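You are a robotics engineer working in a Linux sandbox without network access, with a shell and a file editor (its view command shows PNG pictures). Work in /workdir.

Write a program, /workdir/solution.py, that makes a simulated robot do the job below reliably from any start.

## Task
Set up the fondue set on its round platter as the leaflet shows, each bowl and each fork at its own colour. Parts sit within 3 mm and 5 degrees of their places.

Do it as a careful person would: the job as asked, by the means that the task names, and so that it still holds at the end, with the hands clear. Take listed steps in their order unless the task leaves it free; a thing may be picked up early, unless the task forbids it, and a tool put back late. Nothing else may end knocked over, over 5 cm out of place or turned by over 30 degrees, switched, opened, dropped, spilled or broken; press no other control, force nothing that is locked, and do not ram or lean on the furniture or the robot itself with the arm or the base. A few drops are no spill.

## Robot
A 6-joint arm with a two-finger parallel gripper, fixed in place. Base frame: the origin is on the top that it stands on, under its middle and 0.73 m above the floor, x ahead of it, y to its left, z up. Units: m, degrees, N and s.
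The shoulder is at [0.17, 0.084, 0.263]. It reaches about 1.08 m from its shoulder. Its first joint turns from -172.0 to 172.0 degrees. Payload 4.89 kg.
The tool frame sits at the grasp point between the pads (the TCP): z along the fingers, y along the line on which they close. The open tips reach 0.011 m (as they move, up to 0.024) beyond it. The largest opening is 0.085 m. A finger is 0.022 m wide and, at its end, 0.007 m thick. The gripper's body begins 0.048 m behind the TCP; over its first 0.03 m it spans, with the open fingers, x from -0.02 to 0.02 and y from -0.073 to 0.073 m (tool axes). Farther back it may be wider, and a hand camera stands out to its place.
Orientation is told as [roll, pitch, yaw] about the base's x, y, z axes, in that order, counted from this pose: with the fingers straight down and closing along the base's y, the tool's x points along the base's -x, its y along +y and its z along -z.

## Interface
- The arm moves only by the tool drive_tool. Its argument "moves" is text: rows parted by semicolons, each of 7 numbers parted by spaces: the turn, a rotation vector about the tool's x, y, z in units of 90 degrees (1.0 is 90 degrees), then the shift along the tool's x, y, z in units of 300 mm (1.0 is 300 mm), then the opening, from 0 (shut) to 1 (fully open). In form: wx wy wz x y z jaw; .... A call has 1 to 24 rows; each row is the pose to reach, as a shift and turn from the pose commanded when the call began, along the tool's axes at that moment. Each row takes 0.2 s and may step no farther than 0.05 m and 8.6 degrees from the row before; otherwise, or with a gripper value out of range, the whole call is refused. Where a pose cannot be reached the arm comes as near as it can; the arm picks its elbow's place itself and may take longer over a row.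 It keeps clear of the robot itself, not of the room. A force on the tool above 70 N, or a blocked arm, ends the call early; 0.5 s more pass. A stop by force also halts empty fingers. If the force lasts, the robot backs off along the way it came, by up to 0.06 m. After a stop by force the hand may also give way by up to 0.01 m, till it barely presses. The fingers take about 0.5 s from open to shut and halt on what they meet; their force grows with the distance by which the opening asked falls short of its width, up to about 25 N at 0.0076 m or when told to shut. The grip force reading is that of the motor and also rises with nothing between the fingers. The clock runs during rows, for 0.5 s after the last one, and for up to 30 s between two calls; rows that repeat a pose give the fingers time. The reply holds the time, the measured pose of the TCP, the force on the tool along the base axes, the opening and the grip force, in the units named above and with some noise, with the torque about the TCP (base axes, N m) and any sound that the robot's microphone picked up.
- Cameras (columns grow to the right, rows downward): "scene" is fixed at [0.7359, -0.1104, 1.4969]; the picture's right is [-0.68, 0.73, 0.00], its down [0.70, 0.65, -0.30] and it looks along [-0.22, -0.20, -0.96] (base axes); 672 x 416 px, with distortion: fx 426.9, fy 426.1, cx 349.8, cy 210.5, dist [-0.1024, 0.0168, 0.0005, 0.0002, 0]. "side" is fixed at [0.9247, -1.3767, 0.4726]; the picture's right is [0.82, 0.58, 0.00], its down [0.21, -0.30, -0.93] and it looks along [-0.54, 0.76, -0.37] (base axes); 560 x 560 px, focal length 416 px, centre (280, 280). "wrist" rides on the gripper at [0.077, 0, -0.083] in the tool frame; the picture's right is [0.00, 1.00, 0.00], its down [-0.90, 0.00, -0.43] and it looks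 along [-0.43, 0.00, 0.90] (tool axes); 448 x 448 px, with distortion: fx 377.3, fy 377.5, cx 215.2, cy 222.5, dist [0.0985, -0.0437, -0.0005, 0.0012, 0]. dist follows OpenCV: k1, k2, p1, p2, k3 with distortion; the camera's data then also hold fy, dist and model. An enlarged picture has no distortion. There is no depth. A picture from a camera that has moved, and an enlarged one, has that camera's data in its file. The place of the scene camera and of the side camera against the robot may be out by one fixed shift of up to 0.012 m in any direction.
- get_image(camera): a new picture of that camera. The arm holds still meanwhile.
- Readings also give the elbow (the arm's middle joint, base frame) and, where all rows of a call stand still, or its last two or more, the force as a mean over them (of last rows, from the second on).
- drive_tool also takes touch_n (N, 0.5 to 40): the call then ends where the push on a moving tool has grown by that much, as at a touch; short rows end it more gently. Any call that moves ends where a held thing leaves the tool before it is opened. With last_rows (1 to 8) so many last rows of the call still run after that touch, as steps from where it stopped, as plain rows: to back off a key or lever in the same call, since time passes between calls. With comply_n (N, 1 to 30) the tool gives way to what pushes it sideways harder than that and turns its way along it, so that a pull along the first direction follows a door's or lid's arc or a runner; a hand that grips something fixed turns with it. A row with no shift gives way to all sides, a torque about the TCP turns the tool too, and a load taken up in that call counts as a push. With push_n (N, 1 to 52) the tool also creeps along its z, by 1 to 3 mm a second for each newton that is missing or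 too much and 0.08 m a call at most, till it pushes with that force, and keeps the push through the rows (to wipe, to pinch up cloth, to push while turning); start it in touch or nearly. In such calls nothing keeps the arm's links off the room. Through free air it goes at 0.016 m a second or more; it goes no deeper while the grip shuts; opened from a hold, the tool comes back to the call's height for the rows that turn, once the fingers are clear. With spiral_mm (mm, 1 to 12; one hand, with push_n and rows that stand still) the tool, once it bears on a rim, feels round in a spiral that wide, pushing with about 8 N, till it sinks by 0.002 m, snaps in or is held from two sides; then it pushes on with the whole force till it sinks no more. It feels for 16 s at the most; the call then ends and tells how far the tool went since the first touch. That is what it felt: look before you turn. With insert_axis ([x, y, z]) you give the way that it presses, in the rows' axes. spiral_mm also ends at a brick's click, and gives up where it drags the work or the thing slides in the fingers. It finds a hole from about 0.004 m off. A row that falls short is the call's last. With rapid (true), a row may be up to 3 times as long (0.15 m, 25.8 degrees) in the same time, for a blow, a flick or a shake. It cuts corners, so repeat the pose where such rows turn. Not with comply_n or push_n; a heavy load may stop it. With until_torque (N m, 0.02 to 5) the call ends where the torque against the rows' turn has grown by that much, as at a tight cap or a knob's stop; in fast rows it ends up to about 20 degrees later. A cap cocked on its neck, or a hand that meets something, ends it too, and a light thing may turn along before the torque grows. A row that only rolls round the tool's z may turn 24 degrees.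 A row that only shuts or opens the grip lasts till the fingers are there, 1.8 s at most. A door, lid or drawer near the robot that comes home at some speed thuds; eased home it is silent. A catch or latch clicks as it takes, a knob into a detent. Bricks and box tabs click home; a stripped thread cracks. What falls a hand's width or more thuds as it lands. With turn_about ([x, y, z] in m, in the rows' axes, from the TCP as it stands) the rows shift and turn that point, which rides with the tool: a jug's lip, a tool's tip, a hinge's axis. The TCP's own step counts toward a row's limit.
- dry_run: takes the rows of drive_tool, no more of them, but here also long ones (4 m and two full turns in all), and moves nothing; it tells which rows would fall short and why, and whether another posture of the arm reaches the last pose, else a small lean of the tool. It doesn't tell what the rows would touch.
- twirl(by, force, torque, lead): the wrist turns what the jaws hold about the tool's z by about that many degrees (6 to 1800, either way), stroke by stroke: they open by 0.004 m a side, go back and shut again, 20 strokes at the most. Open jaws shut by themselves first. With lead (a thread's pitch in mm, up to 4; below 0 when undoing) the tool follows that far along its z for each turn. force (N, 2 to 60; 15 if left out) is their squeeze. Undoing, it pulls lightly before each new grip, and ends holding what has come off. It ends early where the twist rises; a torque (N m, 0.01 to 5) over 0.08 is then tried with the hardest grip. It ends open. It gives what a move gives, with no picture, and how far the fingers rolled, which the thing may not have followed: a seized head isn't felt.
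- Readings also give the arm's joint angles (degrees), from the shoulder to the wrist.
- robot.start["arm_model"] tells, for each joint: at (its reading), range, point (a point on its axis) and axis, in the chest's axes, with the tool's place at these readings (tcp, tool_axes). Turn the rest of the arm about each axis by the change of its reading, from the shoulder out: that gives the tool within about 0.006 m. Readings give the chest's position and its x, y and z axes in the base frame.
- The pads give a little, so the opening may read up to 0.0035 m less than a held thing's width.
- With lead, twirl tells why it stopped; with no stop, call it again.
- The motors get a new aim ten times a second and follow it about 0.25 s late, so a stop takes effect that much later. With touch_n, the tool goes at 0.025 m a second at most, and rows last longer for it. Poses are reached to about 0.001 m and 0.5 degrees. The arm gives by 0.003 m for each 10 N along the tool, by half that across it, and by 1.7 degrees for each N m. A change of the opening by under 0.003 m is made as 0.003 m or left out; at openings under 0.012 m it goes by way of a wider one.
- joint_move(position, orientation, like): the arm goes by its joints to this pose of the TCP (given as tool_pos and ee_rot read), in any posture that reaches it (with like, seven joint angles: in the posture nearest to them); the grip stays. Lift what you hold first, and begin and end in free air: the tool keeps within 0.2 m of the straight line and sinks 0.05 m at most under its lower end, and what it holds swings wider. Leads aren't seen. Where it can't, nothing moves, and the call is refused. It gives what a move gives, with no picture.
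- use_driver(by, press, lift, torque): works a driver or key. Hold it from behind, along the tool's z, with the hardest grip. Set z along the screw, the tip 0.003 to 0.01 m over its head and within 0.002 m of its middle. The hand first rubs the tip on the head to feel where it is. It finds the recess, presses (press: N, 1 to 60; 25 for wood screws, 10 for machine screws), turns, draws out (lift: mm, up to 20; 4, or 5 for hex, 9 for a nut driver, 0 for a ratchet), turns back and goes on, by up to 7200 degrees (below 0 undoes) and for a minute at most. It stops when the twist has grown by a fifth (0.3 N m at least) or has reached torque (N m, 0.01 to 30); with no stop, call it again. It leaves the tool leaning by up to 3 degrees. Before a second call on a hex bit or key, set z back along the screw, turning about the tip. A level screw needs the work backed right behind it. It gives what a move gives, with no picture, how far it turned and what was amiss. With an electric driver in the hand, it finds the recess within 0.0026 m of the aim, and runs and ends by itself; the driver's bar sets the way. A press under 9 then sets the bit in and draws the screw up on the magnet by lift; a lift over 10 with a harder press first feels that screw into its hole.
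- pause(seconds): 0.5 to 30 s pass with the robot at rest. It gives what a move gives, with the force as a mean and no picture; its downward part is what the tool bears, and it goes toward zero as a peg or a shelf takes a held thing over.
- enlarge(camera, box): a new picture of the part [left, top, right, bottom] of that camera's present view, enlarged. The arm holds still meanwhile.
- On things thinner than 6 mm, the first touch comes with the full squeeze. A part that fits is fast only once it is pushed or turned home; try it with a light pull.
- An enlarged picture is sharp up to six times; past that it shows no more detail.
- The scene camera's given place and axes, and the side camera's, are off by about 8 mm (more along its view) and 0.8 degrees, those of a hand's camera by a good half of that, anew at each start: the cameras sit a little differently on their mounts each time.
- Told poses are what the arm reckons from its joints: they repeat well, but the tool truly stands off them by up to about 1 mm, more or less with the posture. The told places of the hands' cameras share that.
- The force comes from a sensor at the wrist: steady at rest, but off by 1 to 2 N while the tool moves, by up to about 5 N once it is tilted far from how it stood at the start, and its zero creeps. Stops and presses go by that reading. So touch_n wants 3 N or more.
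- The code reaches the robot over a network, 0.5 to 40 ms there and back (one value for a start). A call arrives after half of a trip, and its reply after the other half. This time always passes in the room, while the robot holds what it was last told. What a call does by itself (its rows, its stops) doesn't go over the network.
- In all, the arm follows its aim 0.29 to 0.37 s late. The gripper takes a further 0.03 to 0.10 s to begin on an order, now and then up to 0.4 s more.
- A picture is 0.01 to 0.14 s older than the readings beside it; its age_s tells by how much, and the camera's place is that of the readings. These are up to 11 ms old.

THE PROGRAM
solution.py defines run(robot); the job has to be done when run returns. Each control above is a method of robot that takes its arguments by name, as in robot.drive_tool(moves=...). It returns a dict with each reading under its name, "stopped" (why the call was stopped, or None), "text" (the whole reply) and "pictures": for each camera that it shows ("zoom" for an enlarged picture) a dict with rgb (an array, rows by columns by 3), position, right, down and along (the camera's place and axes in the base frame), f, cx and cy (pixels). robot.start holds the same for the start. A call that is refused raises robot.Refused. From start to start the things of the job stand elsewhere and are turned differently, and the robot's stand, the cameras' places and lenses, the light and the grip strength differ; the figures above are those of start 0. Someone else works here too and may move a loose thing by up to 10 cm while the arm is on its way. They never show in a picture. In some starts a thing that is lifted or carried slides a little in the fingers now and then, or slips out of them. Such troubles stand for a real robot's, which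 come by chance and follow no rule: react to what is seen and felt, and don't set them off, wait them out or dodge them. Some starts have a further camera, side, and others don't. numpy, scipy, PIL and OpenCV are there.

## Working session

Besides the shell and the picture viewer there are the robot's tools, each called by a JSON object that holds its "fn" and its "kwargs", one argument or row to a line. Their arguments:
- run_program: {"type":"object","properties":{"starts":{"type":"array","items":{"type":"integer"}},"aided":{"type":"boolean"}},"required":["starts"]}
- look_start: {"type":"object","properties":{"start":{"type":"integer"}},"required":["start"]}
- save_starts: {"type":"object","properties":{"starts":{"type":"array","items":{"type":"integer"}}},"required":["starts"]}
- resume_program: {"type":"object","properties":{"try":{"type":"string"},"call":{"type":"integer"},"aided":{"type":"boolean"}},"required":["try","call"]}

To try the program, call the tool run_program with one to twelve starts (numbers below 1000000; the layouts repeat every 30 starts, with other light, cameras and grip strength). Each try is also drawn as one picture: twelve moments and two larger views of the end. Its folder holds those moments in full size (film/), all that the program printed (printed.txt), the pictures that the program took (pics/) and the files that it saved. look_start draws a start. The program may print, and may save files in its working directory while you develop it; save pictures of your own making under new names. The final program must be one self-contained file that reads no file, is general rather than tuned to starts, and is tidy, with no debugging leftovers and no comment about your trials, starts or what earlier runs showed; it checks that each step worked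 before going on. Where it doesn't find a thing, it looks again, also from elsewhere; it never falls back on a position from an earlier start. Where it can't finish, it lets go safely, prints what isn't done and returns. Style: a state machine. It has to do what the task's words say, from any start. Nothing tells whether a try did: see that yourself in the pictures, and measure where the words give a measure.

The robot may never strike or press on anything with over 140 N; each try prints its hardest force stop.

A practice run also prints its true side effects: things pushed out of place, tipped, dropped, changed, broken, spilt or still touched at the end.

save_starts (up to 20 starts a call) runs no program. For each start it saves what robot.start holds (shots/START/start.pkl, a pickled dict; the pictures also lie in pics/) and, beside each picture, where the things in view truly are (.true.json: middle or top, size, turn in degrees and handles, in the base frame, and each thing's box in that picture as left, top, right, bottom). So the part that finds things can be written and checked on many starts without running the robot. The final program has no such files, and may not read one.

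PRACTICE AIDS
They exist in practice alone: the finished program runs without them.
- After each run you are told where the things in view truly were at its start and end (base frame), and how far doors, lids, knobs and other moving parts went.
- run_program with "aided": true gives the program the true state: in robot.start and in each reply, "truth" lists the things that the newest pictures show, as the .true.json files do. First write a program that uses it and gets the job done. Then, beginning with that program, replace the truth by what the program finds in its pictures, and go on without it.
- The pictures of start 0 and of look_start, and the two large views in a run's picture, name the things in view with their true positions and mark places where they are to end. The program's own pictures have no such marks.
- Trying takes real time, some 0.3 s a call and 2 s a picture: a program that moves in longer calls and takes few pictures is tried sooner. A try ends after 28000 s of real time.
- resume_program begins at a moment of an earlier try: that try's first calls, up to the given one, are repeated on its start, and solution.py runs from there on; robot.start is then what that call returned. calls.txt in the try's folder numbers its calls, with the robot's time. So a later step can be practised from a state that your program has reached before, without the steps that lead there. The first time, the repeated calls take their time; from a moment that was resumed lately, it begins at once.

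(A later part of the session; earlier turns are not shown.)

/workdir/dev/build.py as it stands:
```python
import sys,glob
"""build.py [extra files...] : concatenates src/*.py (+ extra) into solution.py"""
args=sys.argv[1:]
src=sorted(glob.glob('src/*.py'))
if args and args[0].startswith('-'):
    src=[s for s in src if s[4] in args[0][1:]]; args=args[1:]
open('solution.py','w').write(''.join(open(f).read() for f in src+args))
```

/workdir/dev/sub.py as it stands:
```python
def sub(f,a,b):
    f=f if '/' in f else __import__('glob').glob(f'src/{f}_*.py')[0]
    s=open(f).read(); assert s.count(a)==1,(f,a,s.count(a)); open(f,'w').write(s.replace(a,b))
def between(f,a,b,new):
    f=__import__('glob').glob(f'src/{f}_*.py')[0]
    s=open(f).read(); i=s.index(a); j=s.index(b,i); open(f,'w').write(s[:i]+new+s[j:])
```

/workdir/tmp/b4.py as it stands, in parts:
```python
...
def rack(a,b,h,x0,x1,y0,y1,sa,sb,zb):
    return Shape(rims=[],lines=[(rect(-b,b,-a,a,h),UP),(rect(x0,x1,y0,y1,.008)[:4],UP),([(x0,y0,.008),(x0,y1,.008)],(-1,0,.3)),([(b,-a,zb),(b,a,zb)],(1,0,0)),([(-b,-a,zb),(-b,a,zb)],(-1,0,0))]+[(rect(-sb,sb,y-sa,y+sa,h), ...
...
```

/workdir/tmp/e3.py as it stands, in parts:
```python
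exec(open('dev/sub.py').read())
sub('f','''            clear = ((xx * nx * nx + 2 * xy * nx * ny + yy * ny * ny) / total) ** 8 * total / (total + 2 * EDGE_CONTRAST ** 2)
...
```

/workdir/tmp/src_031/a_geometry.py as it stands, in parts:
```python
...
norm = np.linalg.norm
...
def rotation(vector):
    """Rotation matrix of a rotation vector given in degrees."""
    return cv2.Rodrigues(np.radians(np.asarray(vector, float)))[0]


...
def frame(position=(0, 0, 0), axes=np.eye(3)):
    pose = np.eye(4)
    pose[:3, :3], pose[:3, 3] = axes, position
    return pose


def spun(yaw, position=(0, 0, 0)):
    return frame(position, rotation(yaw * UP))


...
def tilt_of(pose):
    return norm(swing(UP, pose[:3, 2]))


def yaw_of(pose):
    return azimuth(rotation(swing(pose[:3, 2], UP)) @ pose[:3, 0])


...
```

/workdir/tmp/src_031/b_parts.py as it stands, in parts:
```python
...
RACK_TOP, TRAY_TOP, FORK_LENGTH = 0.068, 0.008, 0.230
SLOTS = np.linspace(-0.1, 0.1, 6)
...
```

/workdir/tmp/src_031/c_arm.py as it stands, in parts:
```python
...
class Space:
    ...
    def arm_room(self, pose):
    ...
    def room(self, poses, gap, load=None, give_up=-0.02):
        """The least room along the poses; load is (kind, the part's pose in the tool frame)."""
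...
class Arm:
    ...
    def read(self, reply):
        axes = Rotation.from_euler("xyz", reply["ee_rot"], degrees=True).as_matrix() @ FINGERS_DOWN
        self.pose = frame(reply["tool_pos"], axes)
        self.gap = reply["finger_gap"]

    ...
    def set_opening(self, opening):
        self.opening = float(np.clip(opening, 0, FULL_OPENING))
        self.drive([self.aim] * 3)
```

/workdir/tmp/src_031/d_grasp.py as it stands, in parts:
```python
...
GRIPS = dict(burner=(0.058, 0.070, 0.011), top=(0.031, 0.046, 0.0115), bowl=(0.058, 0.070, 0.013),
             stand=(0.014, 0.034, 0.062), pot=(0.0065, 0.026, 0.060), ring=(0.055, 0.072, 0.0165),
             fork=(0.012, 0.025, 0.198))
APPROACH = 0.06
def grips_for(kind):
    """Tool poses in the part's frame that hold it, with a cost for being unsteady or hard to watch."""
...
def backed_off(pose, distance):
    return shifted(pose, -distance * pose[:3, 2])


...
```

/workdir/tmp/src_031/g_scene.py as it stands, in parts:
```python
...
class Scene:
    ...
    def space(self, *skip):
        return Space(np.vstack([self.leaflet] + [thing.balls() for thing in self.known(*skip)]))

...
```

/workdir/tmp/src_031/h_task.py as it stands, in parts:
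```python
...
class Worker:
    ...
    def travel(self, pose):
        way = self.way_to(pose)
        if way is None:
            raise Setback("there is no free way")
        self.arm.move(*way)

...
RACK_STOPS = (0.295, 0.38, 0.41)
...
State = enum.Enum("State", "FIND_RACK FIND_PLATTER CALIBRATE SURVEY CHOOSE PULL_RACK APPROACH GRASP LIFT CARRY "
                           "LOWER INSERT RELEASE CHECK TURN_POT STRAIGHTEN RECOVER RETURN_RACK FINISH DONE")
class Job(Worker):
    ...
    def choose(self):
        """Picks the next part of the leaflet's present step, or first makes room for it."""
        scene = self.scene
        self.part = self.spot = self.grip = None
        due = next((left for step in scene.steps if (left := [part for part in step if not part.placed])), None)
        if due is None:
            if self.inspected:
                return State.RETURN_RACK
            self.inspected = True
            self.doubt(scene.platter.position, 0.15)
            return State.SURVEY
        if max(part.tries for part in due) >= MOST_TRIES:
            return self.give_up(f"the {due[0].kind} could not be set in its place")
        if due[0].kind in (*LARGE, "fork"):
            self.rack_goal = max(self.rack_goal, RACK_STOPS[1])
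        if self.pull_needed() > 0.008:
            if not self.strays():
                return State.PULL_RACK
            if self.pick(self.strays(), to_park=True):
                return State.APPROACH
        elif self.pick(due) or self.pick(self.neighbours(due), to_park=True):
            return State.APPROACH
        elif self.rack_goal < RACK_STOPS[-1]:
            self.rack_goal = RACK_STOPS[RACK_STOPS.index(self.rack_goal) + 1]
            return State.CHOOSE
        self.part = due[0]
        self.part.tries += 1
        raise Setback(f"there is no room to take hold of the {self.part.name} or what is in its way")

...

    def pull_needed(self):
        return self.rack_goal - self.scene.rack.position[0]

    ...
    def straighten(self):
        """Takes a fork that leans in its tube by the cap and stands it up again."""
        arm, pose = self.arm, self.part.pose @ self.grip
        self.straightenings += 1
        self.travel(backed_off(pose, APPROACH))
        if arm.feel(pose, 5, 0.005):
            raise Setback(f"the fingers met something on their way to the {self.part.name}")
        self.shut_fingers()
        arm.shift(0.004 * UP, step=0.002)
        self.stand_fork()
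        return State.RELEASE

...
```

```bash
cd /workdir && cat src/g_scene.py; sed -n 175,256p src/c_arm.py; sed -n 165,186p src/h_task.py
```

```text
# ------------------------------------------------------------------ what is known of the table

SURE, LIKELY = 0.52, 0.40


def levelled(kind, pose):
    """The upright pose that has its top where the given one has."""
    return spun(yaw_of(pose), top_of(kind, pose) - HEIGHT[kind] * UP)


def slid(pose, tool, x, z, roll, pitch):
    """A held part's pose after a shift along and a turn about the tool's axes."""
    return tool @ frame((x, 0, z), rotation([roll, pitch, 0])) @ inverse(tool) @ pose


def swung(pose, pivot, end, place):
    """A fork's pose after a swing about one point of its axis that brings another, its end, toward a place."""
    turn = rotation(swing(apply(pose, end) - apply(pose, pivot), place - apply(pose, pivot)))
    return frame(apply(pose, pivot), turn @ pose[:3, :3]) @ frame(-pivot)


def is_glossy(kind, pose, views):
    """Whether the inside shows sharp glints, as a glazed bowl does and the burner's wadding does not."""
    top, glints = top_of(kind, pose), []
    inside = np.vstack([circle(r, int(r / 0.0004) + 1, top - 0.004 * UP) for r in np.arange(0, 0.019, 0.002)])
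    for view in views:
        pixels, seen = view.sight(inside)
        if seen.mean() > 0.8:
            grey, scale = view.rgb.astype(np.float32).mean(2), view.scale(top)
            fine, coarse = (cv2.GaussianBlur(grey, (0, 0), size * scale) for size in (0.0007, 0.002))
            detail = view.sample(fine - coarse, pixels[seen])
            glints.append(detail.max() / (np.median(abs(detail)) + 1e-6))
    return bool(glints) and np.mean(glints) > 10


class Scene:
    """The things on the table, and how they are found and followed in pictures."""

    def __init__(self):
        self.platter, self.rack = Thing("platter"), Thing("rack")
        self.steps = [[Thing("burner")], [Thing("top")], [Thing("bowl", colour) for colour in SEAT_ANGLE],
                      [Thing("stand")], [Thing("pot")], [Thing("ring")],
                      [Thing("fork", colour) for colour in TUBE_ANGLE]]
        self.parts = [part for step in self.steps for part in step]
        self.things = [self.platter, self.rack, *self.parts]
        self.leaflet = np.zeros((0, 4))

    def of_kind(self, *kinds):
        return [part for part in self.parts if part.kind in kinds]

    def known(self, *skip):
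        return [thing for thing in self.things if thing.pose is not None and thing not in skip]

    def space(self, *skip):
        return Space(np.vstack([self.leaflet] + [thing.balls() for thing in self.known(*skip)]))

    def others(self, thing):
        return [(other.kind, other.pose) for other in self.known(thing)]

    def goal(self, part):
        return self.platter.pose @ part.place_on_platter()

    def shape(self, thing):
        if thing is not self.platter:
            return SHAPES[thing.kind]
        return platter_shape(tuple(bowl.colour for bowl in self.of_kind("bowl") if not bowl.placed),
                             not self.parts[0].placed)

    def tray_margin(self, point):
        """How far within the tray's edges the point lies."""
        x, y, _ = apply(inverse(self.rack.pose), point)
        return min(x - TRAY[0], TRAY[1] - x, y - TRAY[2], TRAY[3] - y)

    def is_over_platter(self, point):
        return self.platter.pose is not None and norm((point - self.platter.position)[:2]) < 0.14

    def level_under(self, point):
        """The height of what bears a part there; off the platter and tray, between the table's and a mat's."""
        if self.is_over_platter(point):
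            return PLATTER_TOP
        return TRAY_TOP if self.tray_margin(point) > 0 else 0.003

    def borne_by(self, thing):
        if thing is self.platter:
            return [part for part in self.parts if part.placed]
        if thing is self.rack and thing.pose is not None:
            return [part for part in self.known(thing, self.platter) if self.tray_margin(part.position) > 0.008]
        return []

    def put(self, thing, pose):
        """Notes a thing's pose; what it bears goes along with it."""
        for part in self.borne_by(thing):
            part.pose = pose @ inverse(thing.pose) @ part.pose
        thing.pose, thing.in_doubt, thing.looks = pose, False, 0

    def rate(self, thing, pose, views):
        """How well the pictures bear the pose out (0 to 1), and how much of the thing they show."""
        shape, others = self.shape(thing), self.others(thing)
        clear, share = match(shape, pose, views, others)
        return clear * min(1.0, 0.4 + colour_share(shape, thing.colour, pose, views, others)), share

    def examine(self, thing, guess, views, reach, any_yaw=False):
        """The thing's pose near the guess: upright, unless leaning clearly suits the pictures better."""
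        kind, shape, others = thing.kind, self.shape(thing), self.others(thing)

        def fitted(pose, spread, reach):
            return fit(shape, pose, views, spread, reach, others, frame(top_of(kind, pose)))

        def fitted_leaning(pose):
            return fitted(fitted(pose, lean, 0.005), lean, 0.0025)

        def clearness(pose):
            return match(shape, pose, views, others)[0]

        def evidence(pose):
            clear, share = match(shape, pose, views, others)
            return (clear - 0.35) * share

        def with_best_yaw(pose, spread):
            yaws = range(0, SYMMETRY[kind], 3) if any_yaw else range(-14, 15, 2) if kind == "pot" else ()
            return fitted(max((pose @ spun(yaw) for yaw in yaws), key=evidence), spread, 0.0025) if yaws else pose

        if kind in ("platter", "rack", "leaflet"):
            flat = spun(yaw_of(guess), guess[:3, 3] * [1, 1, 0])
            return fitted(flat, [reach / 2, reach / 2, 3e-4, 0.02, 0.02, 300 * reach], reach)
        if kind == "fork":
            middle, cap = 0.05 * UP, FORK_LENGTH * UP
            places = sweep(SHAPES["cap"], thing.colour, [guess], views, 0.012 + reach, 0.001)[:3]
            poses = [guess] + [swung(guess, middle, cap, apply(place, cap)) for place in places]
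            return max((fit(shape, pose, views, [0.0015, 0.0015, 0.001, 1, 1, 0.01], 0.0025, others, pose @ frame(cap))
                        for pose in poses), key=lambda pose: self.rate(thing, pose, views)[0])
        is_near = max(view.scale(guess[:3, 3]) for view in views) > 1300
        depth = 0.004 if is_near or kind in LARGE else 0.001
        level, lean = [reach, reach, depth, 0.1, 0.1, 3], [0.004, 0.004, depth, 8, 8, 3]
        pose = with_best_yaw(fitted(levelled(kind, guess), level, reach), level)
        if self.tray_margin(pose[:3, 3]) > 0.03 and clearness(pose) > 0.55:
            return pose
        leaning = fitted_leaning(guess if tilt_of(guess) > 2 else pose)
        if kind in LARGE and tilt_of(guess) > 2:
            as_before = fitted(guess, [0.002, 0.002, 0.001, 1, 1, 1], 0.0025)
            if clearness(as_before) > max(clearness(pose), clearness(leaning)) - 0.03 and not any_yaw:
                return as_before
        if is_near and kind not in LARGE and 0.4 < clearness(leaning) < 0.72:
            middle = frame(HEIGHT[kind] / 2 * UP)
            tips = (middle @ frame(axes=rotation(polar(16, way))) @ inverse(middle) for way in (0, 90, 180, 270))
            leaning = max(leaning, *(fitted_leaning(pose @ tip) for tip in tips), key=clearness)
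        if tilt_of(leaning) > 2:
            leaning = with_best_yaw(leaning, lean)
        gain = 0.025 if kind in LARGE or (is_near and kind != "burner") else 0.09
        return leaning if tilt_of(leaning) > 2 and clearness(leaning) > clearness(pose) + gain else pose

    def is_bare_seat(self, point, views):
        """Whether one of the platter's seats lies under the point, with nothing in it."""
        seats = [self.platter.pose @ frame(polar(SEAT_CIRCLE, angle)) for angle in SEAT_ANGLE.values()]
        return any(norm((seat[:3, 3] - point)[:2]) < 0.025 and match(SHAPES["seat"], seat, views)[0] > 0.7
                   for seat in seats)

    def is_possible(self, thing, pose, views):
        """Whether the thing can be there: not sunk into what bears it, nor mistaken for something else."""
        middle = middle_of(thing.kind, pose)
        on_platter = thing in self.parts and self.is_over_platter(middle)
        if min(pose[2, 3], top_of(thing.kind, pose)[2]) < PLATTER_TOP * on_platter - 0.007:
            return False
        if on_platter and thing.kind in ("bowl", "burner") and tilt_of(pose) > 8 and self.is_bare_seat(middle, views):
            return False
        return all(norm(middle - other.middle) > 0.012 for other in self.known(thing)
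                   if not other.in_doubt and {other.kind, thing.kind} != {"stand", "top"})

    def shows(self, thing, share):
        return share > (0.06 if thing is self.platter else 0.2)

    def is_in_sight(self, thing, views):
        return self.shows(thing, 0.8 * self.rate(thing, thing.pose, views)[1])

    def follow(self, thing, views, reaches=(0.0035, 0.008)):
        """Tells whether the pictures show the thing near where it was, and notes its pose."""
        for reach in reaches:
            pose = self.examine(thing, thing.pose, views, reach)
            rating, share = self.rate(thing, pose, views)
            if rating > LIKELY and self.shows(thing, share) and self.is_possible(thing, pose, views):
                self.put(thing, pose)
                return True
        return False

    def sightings(self, thing, views, centre, span):
        """Places around the centre where the pictures show the thing, as (rating, pose), best first."""
        turn = dict(platter=6, rack=4, pot=12, stand=30, ring=20, top=15).get(thing.kind, 360)
        level = 0.0 if thing.kind in ("platter", "rack") else self.level_under(centre)
        guesses = [spun(yaw, (*centre[:2], level)) for yaw in range(0, SYMMETRY[thing.kind] or 360, turn)]
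        tried, found = [], []
        for guess in sweep(self.shape(thing), thing.colour, guesses, views, span, 0.004):
            if len(tried) < 7 and all(norm(guess - other) > 0.012 for other in tried) and (
                    sum(norm(guess[:3, 3] - other[:3, 3]) < 0.03 for other in tried) < 3):
                tried.append(guess)
                if thing in self.parts:
                    guess = shifted(guess, (self.level_under(guess[:3, 3]) - level) * UP)
                pose = self.examine(thing, guess, views, 0.008, any_yaw=True)
                rating, share = self.rate(thing, pose, views)
                if share > (0.8 if thing.kind == "pot" else 0.3) and self.is_possible(thing, pose, views):
                    found.append((rating, pose))
        return sorted(found, key=lambda entry: -entry[0])

    def search(self, thing, views, centre, span, needed=SURE):
        """Tells whether the pictures show the thing around the centre, and notes its pose."""
        for rating, pose in self.sightings(thing, views, centre, span):
            is_pale = thing.name in ("burner", "white bowl")
            if rating > needed and not (is_pale and is_glossy(thing.kind, pose, views) != (thing.kind == "bowl")):
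                self.put(thing, pose)
                return True
        return False

    def search_rack(self, views):
        """Tells by their caps which fork stands in which slot."""
        forks, shape = self.of_kind("fork"), SHAPES["fork"]
        table = []
        for slot in SLOTS:
            poses = [self.rack.pose @ spun(90, (0, slot, TRAY_TOP)) @ frame(axes=rotation([lean, 0, 0]))
                     for lean in np.arange(-3, 3.1, 1)]
            pose = max(poses, key=lambda pose: match(shape, pose, views)[0])
            table.append((pose, [colour_share(shape, fork.colour, pose, views) for fork in forks]))
        for slot, index in zip(*linear_sum_assignment([shares for _, shares in table], maximize=True)):
            self.put(forks[index], table[slot][0])

    def search_leaflet(self, views):
        """Looks for the leaflet, which faces the platter from somewhere; tells whether it was plain to see."""
        leaflet, best = Thing("leaflet"), SURE
        guesses = [spun(yaw, self.platter.position - polar(0.22, yaw)) for yaw in range(0, 360, 3)]
        for guess in sweep(SHAPES["leaflet"], None, guesses, views, 0.2, 0.008)[:30]:
            leaflet.pose = self.examine(leaflet, guess, views, 0.012)
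            rating = self.rate(leaflet, leaflet.pose, views)[0]
            if rating > best:
                best, self.leaflet = rating, leaflet.balls()
        return best > 0.7

    def free_spots(self, part, views):
        """Places on the bare table around the platter that are out of the tray's way, the nearest first."""
        space, spots = self.space(part), []
        for distance, bearing in itertools.product((0.2, 0.23, 0.26, 0.3), range(0, 360, 6)):
            spot = self.platter.position + polar(distance, bearing)
            if abs(apply(inverse(self.rack.pose), spot)[1]) < TRAY[3] + EXTENT[part.kind] or (
                    load_distance(SOLIDS[part.kind], space.points - spot) - space.radii).min() < 0.022:
                continue
            around = np.vstack([circle(EXTENT[part.kind], 24, spot), spot])
            bare = [view.sample(view.colour("table"), pixels).mean() / 255
                    for view in views for pixels, seen in [view.sight(around)] if seen.all()]
            if bare and np.median(bare) > 0.9:
                spots.append(spot)
        return [spun(yaw_of(part.pose), spot) for spot in sorted(spots, key=lambda spot: norm(spot - part.position))]

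    def calibrate(self, camera, views):
        """Fits the camera's place on its mount to views of the platter, and its colours to the white seat."""
        self.platter.pose = fit(self.shape(self.platter), self.platter.pose, views, [0.01, 0.01, 1e-4, 0.01, 0.01, 2],
                                0.012, camera=camera)
        seat = apply(self.platter.pose, circle(0.012, 12, polar(SEAT_CIRCLE, SEAT_ANGLE["white"], 0.024)))
        whites = np.vstack([view.sample(view.rgb, view.project(seat))[view.sight(seat)[1]] for view in views])
        whites = sorted(whites[whites.min(1) > 0.7 * whites.max(1)].tolist(), key=sum)
        if len(whites) >= 12:
            white = np.median(whites[:len(whites) // 3], 0)
            camera.balance = white.mean() / white
            for view in views:
                view.maps.clear()

    def in_hand(self, part, view):
        """The held part's pose near the one expected, and how well the picture bears it out."""
        shape, tool, others = SHAPES[part.kind], view.tool, self.others(part)

        def clearest(poses):
            return max(poses, key=lambda pose: match(shape, pose, [view])[0])

        if part.kind == "pot":
            rolled = (slid(part.pose, tool, 0, 0, roll, 0) for roll in range(-9, 10, 3))
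            found = [clearest(fit(shape, pose, [view], [0.002, 0.002, 0.002, 2, 2, 1.5], 0.0035, (), tool)
                              for pose in rolled)]
        else:
            found = [part.pose] + [fit(shape, part.pose, [view], spread, reach, others, tool) for spread, reach in (
                ([0.001, 0.001, 0.001, 0.5, 1, 0.7], 0.0025), ([0.004, 0.002, 0.005, 2, 6, 3], 0.008))]
        if part.kind == "stand":
            found[1] = clearest(fit(shape, part.pose @ spun(yaw), [view], [0.001, 0.001, 0.003, 0.5, 1, 0.7], 0.0025,
                                    others, tool) for yaw in (0, -2, 2, -4, 4, -6, 6))
        ratings = [self.rate(part, pose, [view])[0] - doubt for pose, doubt in zip(found, (0, 0.02, 0.09))]
        return found[np.argmax(ratings)], max(ratings)

    def fork_in_hand(self, fork, view, tip):
        """The same for a fork: its handle tells how deep it sits, a close-up of its tip how it has swung."""
        handle, tines, held = SHAPES["handle"], SHAPES["tines"], 0.22 * UP
        found = [fit(handle, fork.pose @ frame(-depth * UP), [view], [0.001, 0.001, 0.002, 0.01, 1, 0.01], 0.0025, (),
                     view.tool) for depth in (0, 0.004, 0.008, 0.012)]
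        pose = found[np.argmax(np.array([match(handle, pose, [view])[0] for pose in found]) + [0.15, 0, 0, 0])]
        flat = pose @ spun(azimuth(pose[:3, :3].T @ view.tool[:3, 1]))
        places = sweep(tines, None, [flat @ spun(yaw) for yaw in range(-30, 31, 15)], [tip], 0.018, 0.0004)[:4]
        found = [fit(SHAPES["fork"], swung(frame(pose[:3, 3], place[:3, :3]), held, 0 * UP, place[:3, 3]), [view, tip],
                     [0.0005, 0.0005, 0.0005, 0.3, 0.3, 8], 0.0012, (), view.tool) for place in places]
        return max(((pose, match(tines, pose, [tip])[0]) for pose in found), key=lambda entry: entry[1])

    def search_hand(self, part, view):
        """The pose of a held part that has slid farther in the fingers."""
        shape = SHAPES[part.kind]
        if part.kind == "fork":
            poses = (slid(part.pose, view.tool, 0, 0, 0, pitch) for pitch in np.arange(-20, 20, 0.25))
            return max(poses, key=lambda pose: match(shape, pose, [view])[0])
        if part.kind in ("stand", "pot"):
            slides = itertools.product((0,), (0, 0.008), range(-30, 31, 10), range(-16, 17, 8))
        else:
            slides = itertools.product((-0.006, 0, 0.006), (0, 0.006, 0.012), (0,), range(-24, 25, 8))
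        poses = (fit(shape, slid(part.pose, view.tool, *slide), [view], [0.003, 0.001, 0.003, 2, 4, 3], 0.005, (),
                     view.tool) for slide in slides)
        return max(poses, key=lambda pose: self.rate(part, pose, [view])[0])
                    corners.append(pose)
            if all(max(space.room([pose], gap, load), -0.03)
                   >= min(wanted, *(room - 0.002 + 15 * wanted * norm(pose[:3, 3] - at) for at, room in ends))
                   for pose in along_way(corners, 0.015, 5.0)):
                return corners[1:]
    return None


# ------------------------------------------------------------------ driving the arm

class Setback(Exception):
    """A step did not go as planned."""


class Arm:
    """Drives the tool by absolute poses and keeps track of the pose last commanded."""

    def __init__(self, robot):
        self.robot = robot
        self.read(robot.start)
        self.aim = self.pose
        self.opening = min(self.gap, FULL_OPENING)

    def read(self, reply):
        axes = Rotation.from_euler("xyz", reply["ee_rot"], degrees=True).as_matrix() @ FINGERS_DOWN
        self.pose = frame(reply["tool_pos"], axes)
        self.gap = reply["finger_gap"]

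    def correct_aim(self):
        """Stops by touch leave the commanded pose a little unsure; the reading at rest helps to restore it."""
        self.aim = shifted(self.aim, 0.3 * (self.pose - self.aim)[:3, 3])

    def send(self, poses, **options):
        steps = [inverse(self.aim) @ pose for pose in poses]
        rows = [[*rotation_vector(step[:3, :3]) / 90, *step[:3, 3] / 0.3, self.opening / FULL_OPENING]
                for step in steps]
        reply = self.robot.drive_tool(moves=";".join(" ".join(f"{value:.5f}" for value in row) for row in rows),
                                      **options)
        self.read(reply)
        return reply

    def step_back(self, passed):
        """Goes back from the limit of the arm's reach to the last pose that it passed before."""
        nearest = np.argmin([norm(pose - self.pose) for pose in passed])
        self.aim, back = self.pose, passed[max(nearest - 1, 0)]
        self.send(between(self.aim, back)[:22] + [back])

    def drive(self, poses, **options):
        """Runs through the poses, one to a row; tells whether a touch ended it early."""
        while poses:
            back = self.aim[:3, :3].T
            batch = list(itertools.takewhile(lambda pose: np.trace(back @ pose[:3, :3]) > -0.9, poses[:24]))
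            poses = poses[len(batch):]
            reply = self.send(batch, **options)
            stopped, fell_short = reply["stopped"], "out of reach" in reply["text"]
            if stopped and "row's line" in stopped:
                line = batch[-1][:3, 3] - self.aim[:3, 3]
                done = (self.pose[:3, 3] - self.aim[:3, 3]) @ line / (line @ line + 1e-12)
                self.aim = shifted(self.aim, done * line)
                return True
            if fell_short:
                self.step_back([self.aim, *batch])
            if stopped or fell_short or norm(batch[-1][:3, 3] - self.pose[:3, 3]) > 0.015:
                self.aim = self.pose
                raise Setback(stopped or "the arm fell short")
            self.aim = batch[-1]
        return False

    def move(self, *corners, step=0.045, turn=8.0, rest=2, **options):
        poses = along_way([self.aim, *corners], step, turn) or [self.aim]
        return self.drive(poses + poses[-1:] * rest, **options)

    def shift(self, shift, step=0.02):
        self.move(shifted(self.aim, shift), step=step)

    def feel(self, pose, force=3.0, step=0.003):
        """Creeps toward the pose; tells whether it met something on the way."""
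        return self.move(pose, step=step, rest=0, touch_n=force)

    def set_opening(self, opening):
        self.opening = float(np.clip(opening, 0, FULL_OPENING))
        self.drive([self.aim] * 3)
        try:
            return getattr(self, state.name.lower())()
        except (Setback, self.robot.Refused) as setback:
            print(f"{state.name}: {setback}")
            self.setbacks += 1
            self.given_up |= self.setbacks > MOST_SETBACKS
            return State.RECOVER if self.setbacks <= MOST_SETBACKS + 4 else State.FINISH

    def give_up(self, reason):
        print(f"Giving up: {reason}")
        self.given_up, self.setbacks = True, max(self.setbacks, MOST_SETBACKS)
        return State.RETURN_RACK

    @property
    def tray(self):
        return apply(self.scene.rack.pose, (0.13, 0, 0))

    @property
    def goal(self):
        return self.scene.goal(self.part) if self.spot is None else self.spot

    @property
```

```bash
cd /workdir
cat > tmp/e1.py <<'E'
exec(open('dev/sub.py').read())
sub('g','''    def shape(self, thing):
''','''    def slots(self):
        return [self.rack.pose @ spun(90, (0, slot, TRAY_TOP)) for slot in SLOTS]

    def shape(self, thing):
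''')
sub('g','''        for slot in SLOTS:
            poses = [self.rack.pose @ spun(90, (0, slot, TRAY_TOP)) @ frame(axes=rotation([lean, 0, 0]))
                     for lean in np.arange(-3, 3.1, 1)]
''','''        for slot in self.slots():
            poses = [slot @ frame(axes=rotation([lean, 0, 0])) for lean in np.arange(-3, 3.1, 1)]
''')
sub('h','''            return State.APPROACH
        elif self.rack_goal < RACK_STOPS[-1]:
''','''            return State.APPROACH
        elif self.pick_leaning_fork(due):
            return State.STRAIGHTEN
        elif self.rack_goal < RACK_STOPS[-1]:
''')
sub('h','''    def pull_needed(self):
''','''    def pick_leaning_fork(self, parts):
        """Settles on a fork that leaves no room for a finger beside it, and on a grip across the rack."""
        scene = self.scene
        leaning = [(part, slot) for part in parts for slot in scene.slots()
                   if part.kind == "fork" and tilt_of(part.pose) > 1 and norm(part.position - slot[:3, 3]) < 0.01]
        if not leaning:
            return False
        self.part, self.spot = max(leaning, key=lambda entry: tilt_of(entry[0].pose) - entry[0].tries)
        self.part.tries += 1
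        self.turn = yaw_of(self.part.pose) - yaw_of(self.spot)
        grips = (spun(yaw - self.turn) @ next(grips_for("fork"))[0] for yaw in (90, -90))
        self.grip = max(grips, key=lambda grip: scene.space(self.part).arm_room(self.part.pose @ grip))
        return True

    def pull_needed(self):
''')
sub('h','''        """Takes a fork that leans in its tube by the cap and stands it up again."""
        arm, pose = self.arm, self.part.pose @ self.grip
        self.straightenings += 1
        self.travel(backed_off(pose, APPROACH))
''','''        """Takes a fork that leans in its tube or slot by the cap and stands it up again."""
        arm, pose = self.arm, self.part.pose @ self.grip
        self.straightenings += 1
        self.travel(backed_off(pose, APPROACH))
        arm.set_opening(GRIPS["fork"][1])
''')
E
python3 tmp/e1.py; cat dev/resume.py; cat dev/trace.py; grep -n "^5[5-9][0-9]\|^ *5[5-9][0-9]" runs/031_start124/calls.txt | cut -c1-110 | head -30
```

```text
"""resume.py RUN CALL [STATE] [maxcalls]: builds solution.py that goes on from the state that began after CALL calls"""
import sys,pickle,os
run,call=sys.argv[1],int(sys.argv[2])
c=[s for s in pickle.load(open(f'runs/{run}/states.pkl','rb')) if s[0]==call and (len(sys.argv)<4 or s[1]==sys.argv[3])][0]
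os.system('python3 dev/build.py dev/trace.py')
open('solution.py','a').write(f"RESUME={(*c,int(sys.argv[4]) if len(sys.argv)>4 else 9999)!r}\n"); print(c[:2])


# ---- development tracing (not part of the final program)
import pickle,time,builtins,traceback
_f=open('trace.txt','w')
def print(*a): builtins.print(*a,file=_f,flush=True)
np.set_printoptions(suppress=True,linewidth=200)
NAMES={'burner':'spirit burner','top':'burner top','stand':'iron pot stand','pot':'fondue pot','ring':'splash ring','platter':'fondue platter'}
TH=dict(burner=.03,top=.023,bowl=.036,stand=.088,pot=.085,ring=.028,fork=.23,platter=.082)
def tname(t): return NAMES.get(t.kind) or (f'{t.colour} sauce bowl' if t.kind=='bowl' else f'{t.colour} fondue fork')
class Spy:
    def __init__(s,r): s.r=r; s.start=r.start; s.Refused=r.Refused; s.log=[]; s.truth={}; s.tag=''; s.n=0; s.job=None; s.t=0; s.states=[]
    def __getattr__(s,n):
        def f(**k):
            rep=getattr(s.r,n)(**k); s.n+=1; s.t=rep.get('time_s',s.t)
            for t in rep.get('truth',[]): s.truth[t['name']]=t
            if rep.get('pictures'): s.log.append((f'{s.n}_{s.tag}',dict(rep,tool=s.job.arm.pose,gap=s.job.arm.gap)))
            if rep['stopped'] and 'as much as was asked' not in rep['stopped']: print('   STOP',s.n,rep['stopped'][:100],rep.get('force'),rep.get('tool_pos'),rep.get('finger_gap'))
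            for k in rep:
                if 'heard' in k or 'leant' in k or 'out of reach' in k: print('   NOTE',s.n,k,str(rep[k])[:100])
            return rep
        return f
def terr(r,t):
    q=r.truth.get(tname(t))
    if q is None or t.pose is None: return ''
    sym=SYMMETRY[t.kind]
    return f"[vs truth {((apply(t.pose,[.048*(t.kind=='pot'),0,TH[t.kind]/2])-q['centre'])*1000).round(1)} y{wrap(yaw_of(t.pose)-q['yaw'],sym) if sym else 0:.1f} t{q['tilt']}]"
def snapshot(job):
    d={k:v for k,v in job.__dict__.items() if k not in('step','robot','arm','scene','camera','part','rack_views','platter_views','part_views')}
    return pickle.dumps(dict(job=d,things=[dict(t.__dict__) for t in job.scene.things],leaflet=job.scene.leaflet,camera=dict(job.camera.__dict__),part=job.part and job.part.name,aim=job.arm.aim,opening=job.arm.opening,nviews=(len(job.rack_views),len(job.platter_views))))
def restore(job,blob):
    d=pickle.loads(blob); job.__dict__.update(d['job']); job.scene.leaflet=d['leaflet']; job.camera.__dict__.update(d['camera']); job.arm.aim=d['aim']; job.arm.opening=d['opening']
    for t,q in zip(job.scene.things,d['things']):
        t.__dict__.update(q)
        if t.name==d['part']: job.part=t
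    v=job.picture(); job.rack_views=[v]*d['nviews'][0]; job.platter_views=[v]*d['nviews'][1]
RESUME=None
def run(robot):
    r=Spy(robot); job=r.job=Job(r); step=job.step
    def traced(state):
        r.tag=(job.part.name+'_' if job.part else '')+state.name; n0=r.n; c0=time.process_time(); r.states.append((r.n,state.name,snapshot(job)))
        nxt=step(state); p=job.part; s=''
        if p is not None and p.pose is not None and state.name not in('SURVEY',):
            s=f"{p.name} {(p.position*1000).round(1)} t{tilt_of(p.pose):.1f} gap {job.arm.gap*1000:.1f} {terr(r,p)}"
            if state.name in('LOWER','CHECK') and job.spot is None: s+=f" err {(job.errors(p)*[1000,1000,1,1]).round(1)} placed {p.placed}"
            if state.name in('APPROACH','CARRY'): l,y=lean_and_yaw(job.arm.aim); s+=f" lean {l[:2].round()} yaw {y:.0f}"
        if state.name in('SURVEY','CALIBRATE'): s='doubt: '+', '.join(t.name for t in job.scene.things if t.in_doubt)
        if state.name=='CALIBRATE': s+=f" cam {(job.camera.error[:3]*1000).round(1)} {np.degrees(job.camera.error[3:]).round(2)} leaflet {len(job.scene.leaflet)} {terr(r,job.scene.platter)}"
        if 'RACK' in state.name and job.scene.rack.pose is not None: s=f"rack {(job.scene.rack.position*1000).round()} yaw {yaw_of(job.scene.rack.pose):.1f} pulled {job.pulled:.3f}"
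        print(f"{n0:4d} {state.name:9s} cpu{time.process_time()-c0:4.1f} {s}")
        return nxt
    job.step=traced
    try:
        if RESUME:
            r.n=RESUME[0]; restore(job,RESUME[2]); state=State[RESUME[1]]
            while state is not State.DONE and r.n<RESUME[0]+RESUME[3]: state=job.step(state)
        else: job.run()
    except Exception: print(traceback.format_exc()); builtins.print(traceback.format_exc()[-600:])
    finally:
        pickle.dump(r.log,open('log.pkl','wb')); pickle.dump(r.states,open('states.pkl','wb'))
        builtins.print('undone:',[p.name for p in job.scene.parts if not p.placed],'setbacks',job.setbacks,'calls',r.n,'t',r.t)
550:550 886.6 s drive_tool
551:551 888.0 s drive_tool
552:552 889.7 s drive_tool
553:553 894.4 s drive_tool
554:554 896.9 s drive_tool
555:555 896.9 s get_image
556:556 902.1 s drive_tool
557:557 903.8 s drive_tool
558:558 903.8 s get_image
559:559 907.2 s drive_tool
560:560 908.5 s drive_tool
561:561 908.5 s get_image
562:562 910.0 s drive_tool
563:563 911.2 s drive_tool
564:564 912.9 s drive_tool
565:565 914.6 s drive_tool
566:566 919.7 s drive_tool
567:567 919.7 s get_image
568:568 923.5 s drive_tool
569:569 923.5 s get_image
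570:570 927.1 s drive_tool
571:571 928.6 s drive_tool
572:572 928.6 s get_image
573:573 929.8 s drive_tool
574:574 933.1 s drive_tool
575:575 934.8 s drive_tool
576:576 937.7 s drive_tool
577:577 939.2 s drive_tool
578:578 941.3 s drive_tool
579:579 945.2 s drive_tool
```

```bash
cd /workdir && python3 dev/resume.py 031_start124 569 CHOOSE
```

```text
(569, 'CHOOSE')
```

{"fn": "resume_program", "kwargs": {
  "try": "031_start124",
  "call": 569,
  "aided": true
}}

```text
start 124: the program ran to its end; ended at 1089 s after 98 calls; force stops 0; side effects: none; picture: runs/032_start124/film.png
truly, at the start (base frame, m): fondue platter middle [0.298, -0.475, 0.041], turned 88.0 degrees; spirit burner middle [0.443, -0.263, 0.023], turned 90.0 degrees; burner top middle [0.355, -0.263, 0.02], turned 90.0 degrees; iron pot stand middle [0.493, -0.718, 0.047], turned 178.0 degrees; fondue pot middle [0.188, -0.797, 0.051], turned 179.0 degrees; splash ring middle [0.461, -0.917, 0.022], turned 105.0 degrees; red sauce bowl middle [0.355, -0.111, 0.026], turned 90.0 degrees; red fondue fork middle [0.247, -0.17, 0.123], turned 90.0 degrees; yellow sauce bowl middle [0.443, -0.187, 0.026], turned 90.0 degrees; yellow fondue fork middle [0.247, -0.05, 0.123], turned 90.0 degrees; green sauce bowl middle [0.321, -0.021, 0.026], turned 132.0 degrees; green fondue fork middle [0.247, -0.25, 0.123], turned 90.0 degrees; blue sauce bowl middle [0.443, -0.035, 0.026], turned 90.0 degrees; blue fondue fork middle [0.247, -0.09, 0.123], turned 90.0 degrees; white sauce bowl middle [0.443, -0.111, 0.026], turned 90.0 degrees; white fondue fork middle [0.247, -0.13, 0.123], turned 90.0 degrees
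truly, at the end (base frame, m): fondue platter middle [0.298, -0.475, 0.041], turned 88.0 degrees; spirit burner middle [0.298, -0.476, 0.037], turned 118.0 degrees; burner top middle [0.299, -0.475, 0.057], turned 88.0 degrees; iron pot stand middle [0.298, -0.475, 0.066], turned -151.0 degrees; fondue pot middle [0.324, -0.435, 0.145], turned 57.0 degrees; splash ring middle [0.298, -0.475, 0.195], turned 88.0 degrees; red sauce bowl middle [0.19, -0.473, 0.04], turned 43.0 degrees; red fondue fork middle [0.194, -0.41, 0.137], turned 80.0 degrees; yellow sauce bowl middle [0.247, -0.381, 0.04], turned 13.0 degrees; yellow fondue fork middle [0.304, -0.35, 0.137], turned 89.0 degrees; green sauce bowl middle [0.355, -0.384, 0.04], turned 117.0 degrees; green fondue fork middle [0.411, -0.416, 0.137], turned 87.0 degrees; blue sauce bowl middle [0.406, -0.479, 0.04], turned 88.0 degrees; blue fondue fork middle [0.408, -0.542, 0.137], turned 89.0 degrees; white sauce bowl middle [0.35, -0.571, 0.04], turned 28.0 degrees; white fondue fork middle [0.297, -0.601, 0.137], turned 88.0 degrees
undone: [] setbacks 1 calls 667 t 1088.8
```

```bash
cd /workdir && cut -c1-200 runs/032_start124/trace.txt
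```

```text
 570 CHOOSE    cpu 0.0 blue fork [395.8 -94.3   8. ] t3.2 gap 25.1 [vs truth [-0.3  0.7 -0.2] y0.0 t3]
 570 STRAIGHTEN cpu 0.0 blue fork [395.8 -94.3   8. ] t3.2 gap 11.6 [vs truth [-2.3  5.7 -0.2] y0.0 t0]
 577 RELEASE   cpu 0.0 blue fork [395.3 -93.5   8.2] t0.0 gap 24.8 [vs truth [ 1.3 -1.5  0.2] y0.0 t1]
 579 CHECK     cpu 0.4 blue fork [395.4 -94.5   7.4] t1.1 gap 24.8 [vs truth [ 0.3 -0.7 -0.6] y0.0 t1]
 585 CHOOSE    cpu 0.1 yellow fork [400.1 -53.8   8.2] t0.0 gap 24.8 [vs truth [-0.9  0.2  0.2] y0.0 t1]
 585 APPROACH  cpu 0.2 yellow fork [402.1 -54.5   7.6] t0.1 gap 24.8 [vs truth [ 1.3 -0.6 -0.4] y0.0 t1] lean [-0. -0.] yaw -187
 588 GRASP     cpu 0.1 yellow fork [402.1 -54.5   7.6] t0.1 gap 12.5 [vs truth [ 1.3 -0.6 -0.4] y0.0 t1]
 592 LIFT      cpu 0.5 yellow fork [398.6 -54.5  82.6] t1.0 gap 12.5 [vs truth [ 0.7 -0.7 -0.4] y0.0 t1]
 596 CARRY     cpu 0.6 yellow fork [ 300.3 -349.   101.8] t0.3 gap 12.5 [vs truth [ 0.8 -0.3 -1.2] y0.0 t0] lean [ 0. -1.] yaw -182
 601 INSERT    cpu 0.3 yellow fork [ 303.2 -349.8   89.5] t0.4 gap 12.5 [vs truth [-1.4  0.5 67.5] y0.0 t1]
 608 RELEASE   cpu 0.0 yellow fork [ 302.  -349.4   22. ] t0.0 gap 25.1 [vs truth [-2.   0.6 -0. ] y0.0 t1]
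 610 CHECK     cpu 0.7 yellow fork [ 302.3 -349.9   21.4] t0.9 gap 25.1 [vs truth [ 0.2  0.3 -0.6] y0.0 t1] err [3.9 0.7 0.9 0. ] placed True
 616 CHOOSE    cpu 0.1 blue fork [395.4 -94.5   7.4] t1.1 gap 25.1 [vs truth [ 0.3  0.3 -0.6] y0.0 t1]
 616 APPROACH  cpu 0.3 blue fork [396.  -93.4   7.6] t0.8 gap 25.1 [vs truth [ 0.5 -0.5 -0.5] y0.0 t1] lean [-1. -1.] yaw -187
 619 GRASP     cpu 0.1 blue fork [396.  -93.4   7.6] t0.8 gap 12.5 [vs truth [ 0.5  0.5 -0.5] y0.0 t1]
 623 LIFT      cpu 0.2 blue fork [395.1 -93.4  82.4] t0.6 gap 12.5 [vs truth [-0.1  0.1 -0.6] y0.0 t1]
 626 CARRY     cpu 0.6 blue fork [ 404.4 -542.1  102.4] t0.4 gap 12.5 [vs truth [ 0.5 -0.4 -0.6] y0.0 t0] lean [-0. -0.] yaw -182
 631 INSERT    cpu 0.3 blue fork [ 406.6 -540.7   89.3] t0.3 gap 12.5 [vs truth [-1.9  1.1 67.3] y0.0 t1]
 638 RELEASE   cpu 0.0 blue fork [ 405.6 -541.1   22. ] t0.0 gap 25.1 [vs truth [-2.4  0.9 -0. ] y0.0 t1]
 640 CHECK     cpu 0.6 blue fork [ 406.8 -540.7   21. ] t0.7 gap 25.1 [vs truth [ 0.1  0.7 -1. ] y0.0 t1] err [3.8 1.  0.7 0. ] placed True
 646 CHOOSE    cpu 0.0 
 646 SURVEY    cpu 3.3 doubt: white bowl
 650 SURVEY    cpu 0.3 doubt: 
 654 SURVEY    cpu 0.0 doubt: 
 654 CHOOSE    cpu 0.0 
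 654 RETURN_RACK cpu 0.3 rack [ 248. -136.    0.] yaw -7.1 pulled -0.005
The fondue set is set up.
 665 FINISH    cpu 0.0 
```

```bash
cd /workdir && python3 dev/build.py && awk 'length>120' solution.py | wc -l && grep -c truth solution.py; python3 -c "import ast;ast.parse(open('solution.py').read())"; wc -l solution.py; cp -r src tmp/src_033
```

```text
0
0
1967 solution.py
```

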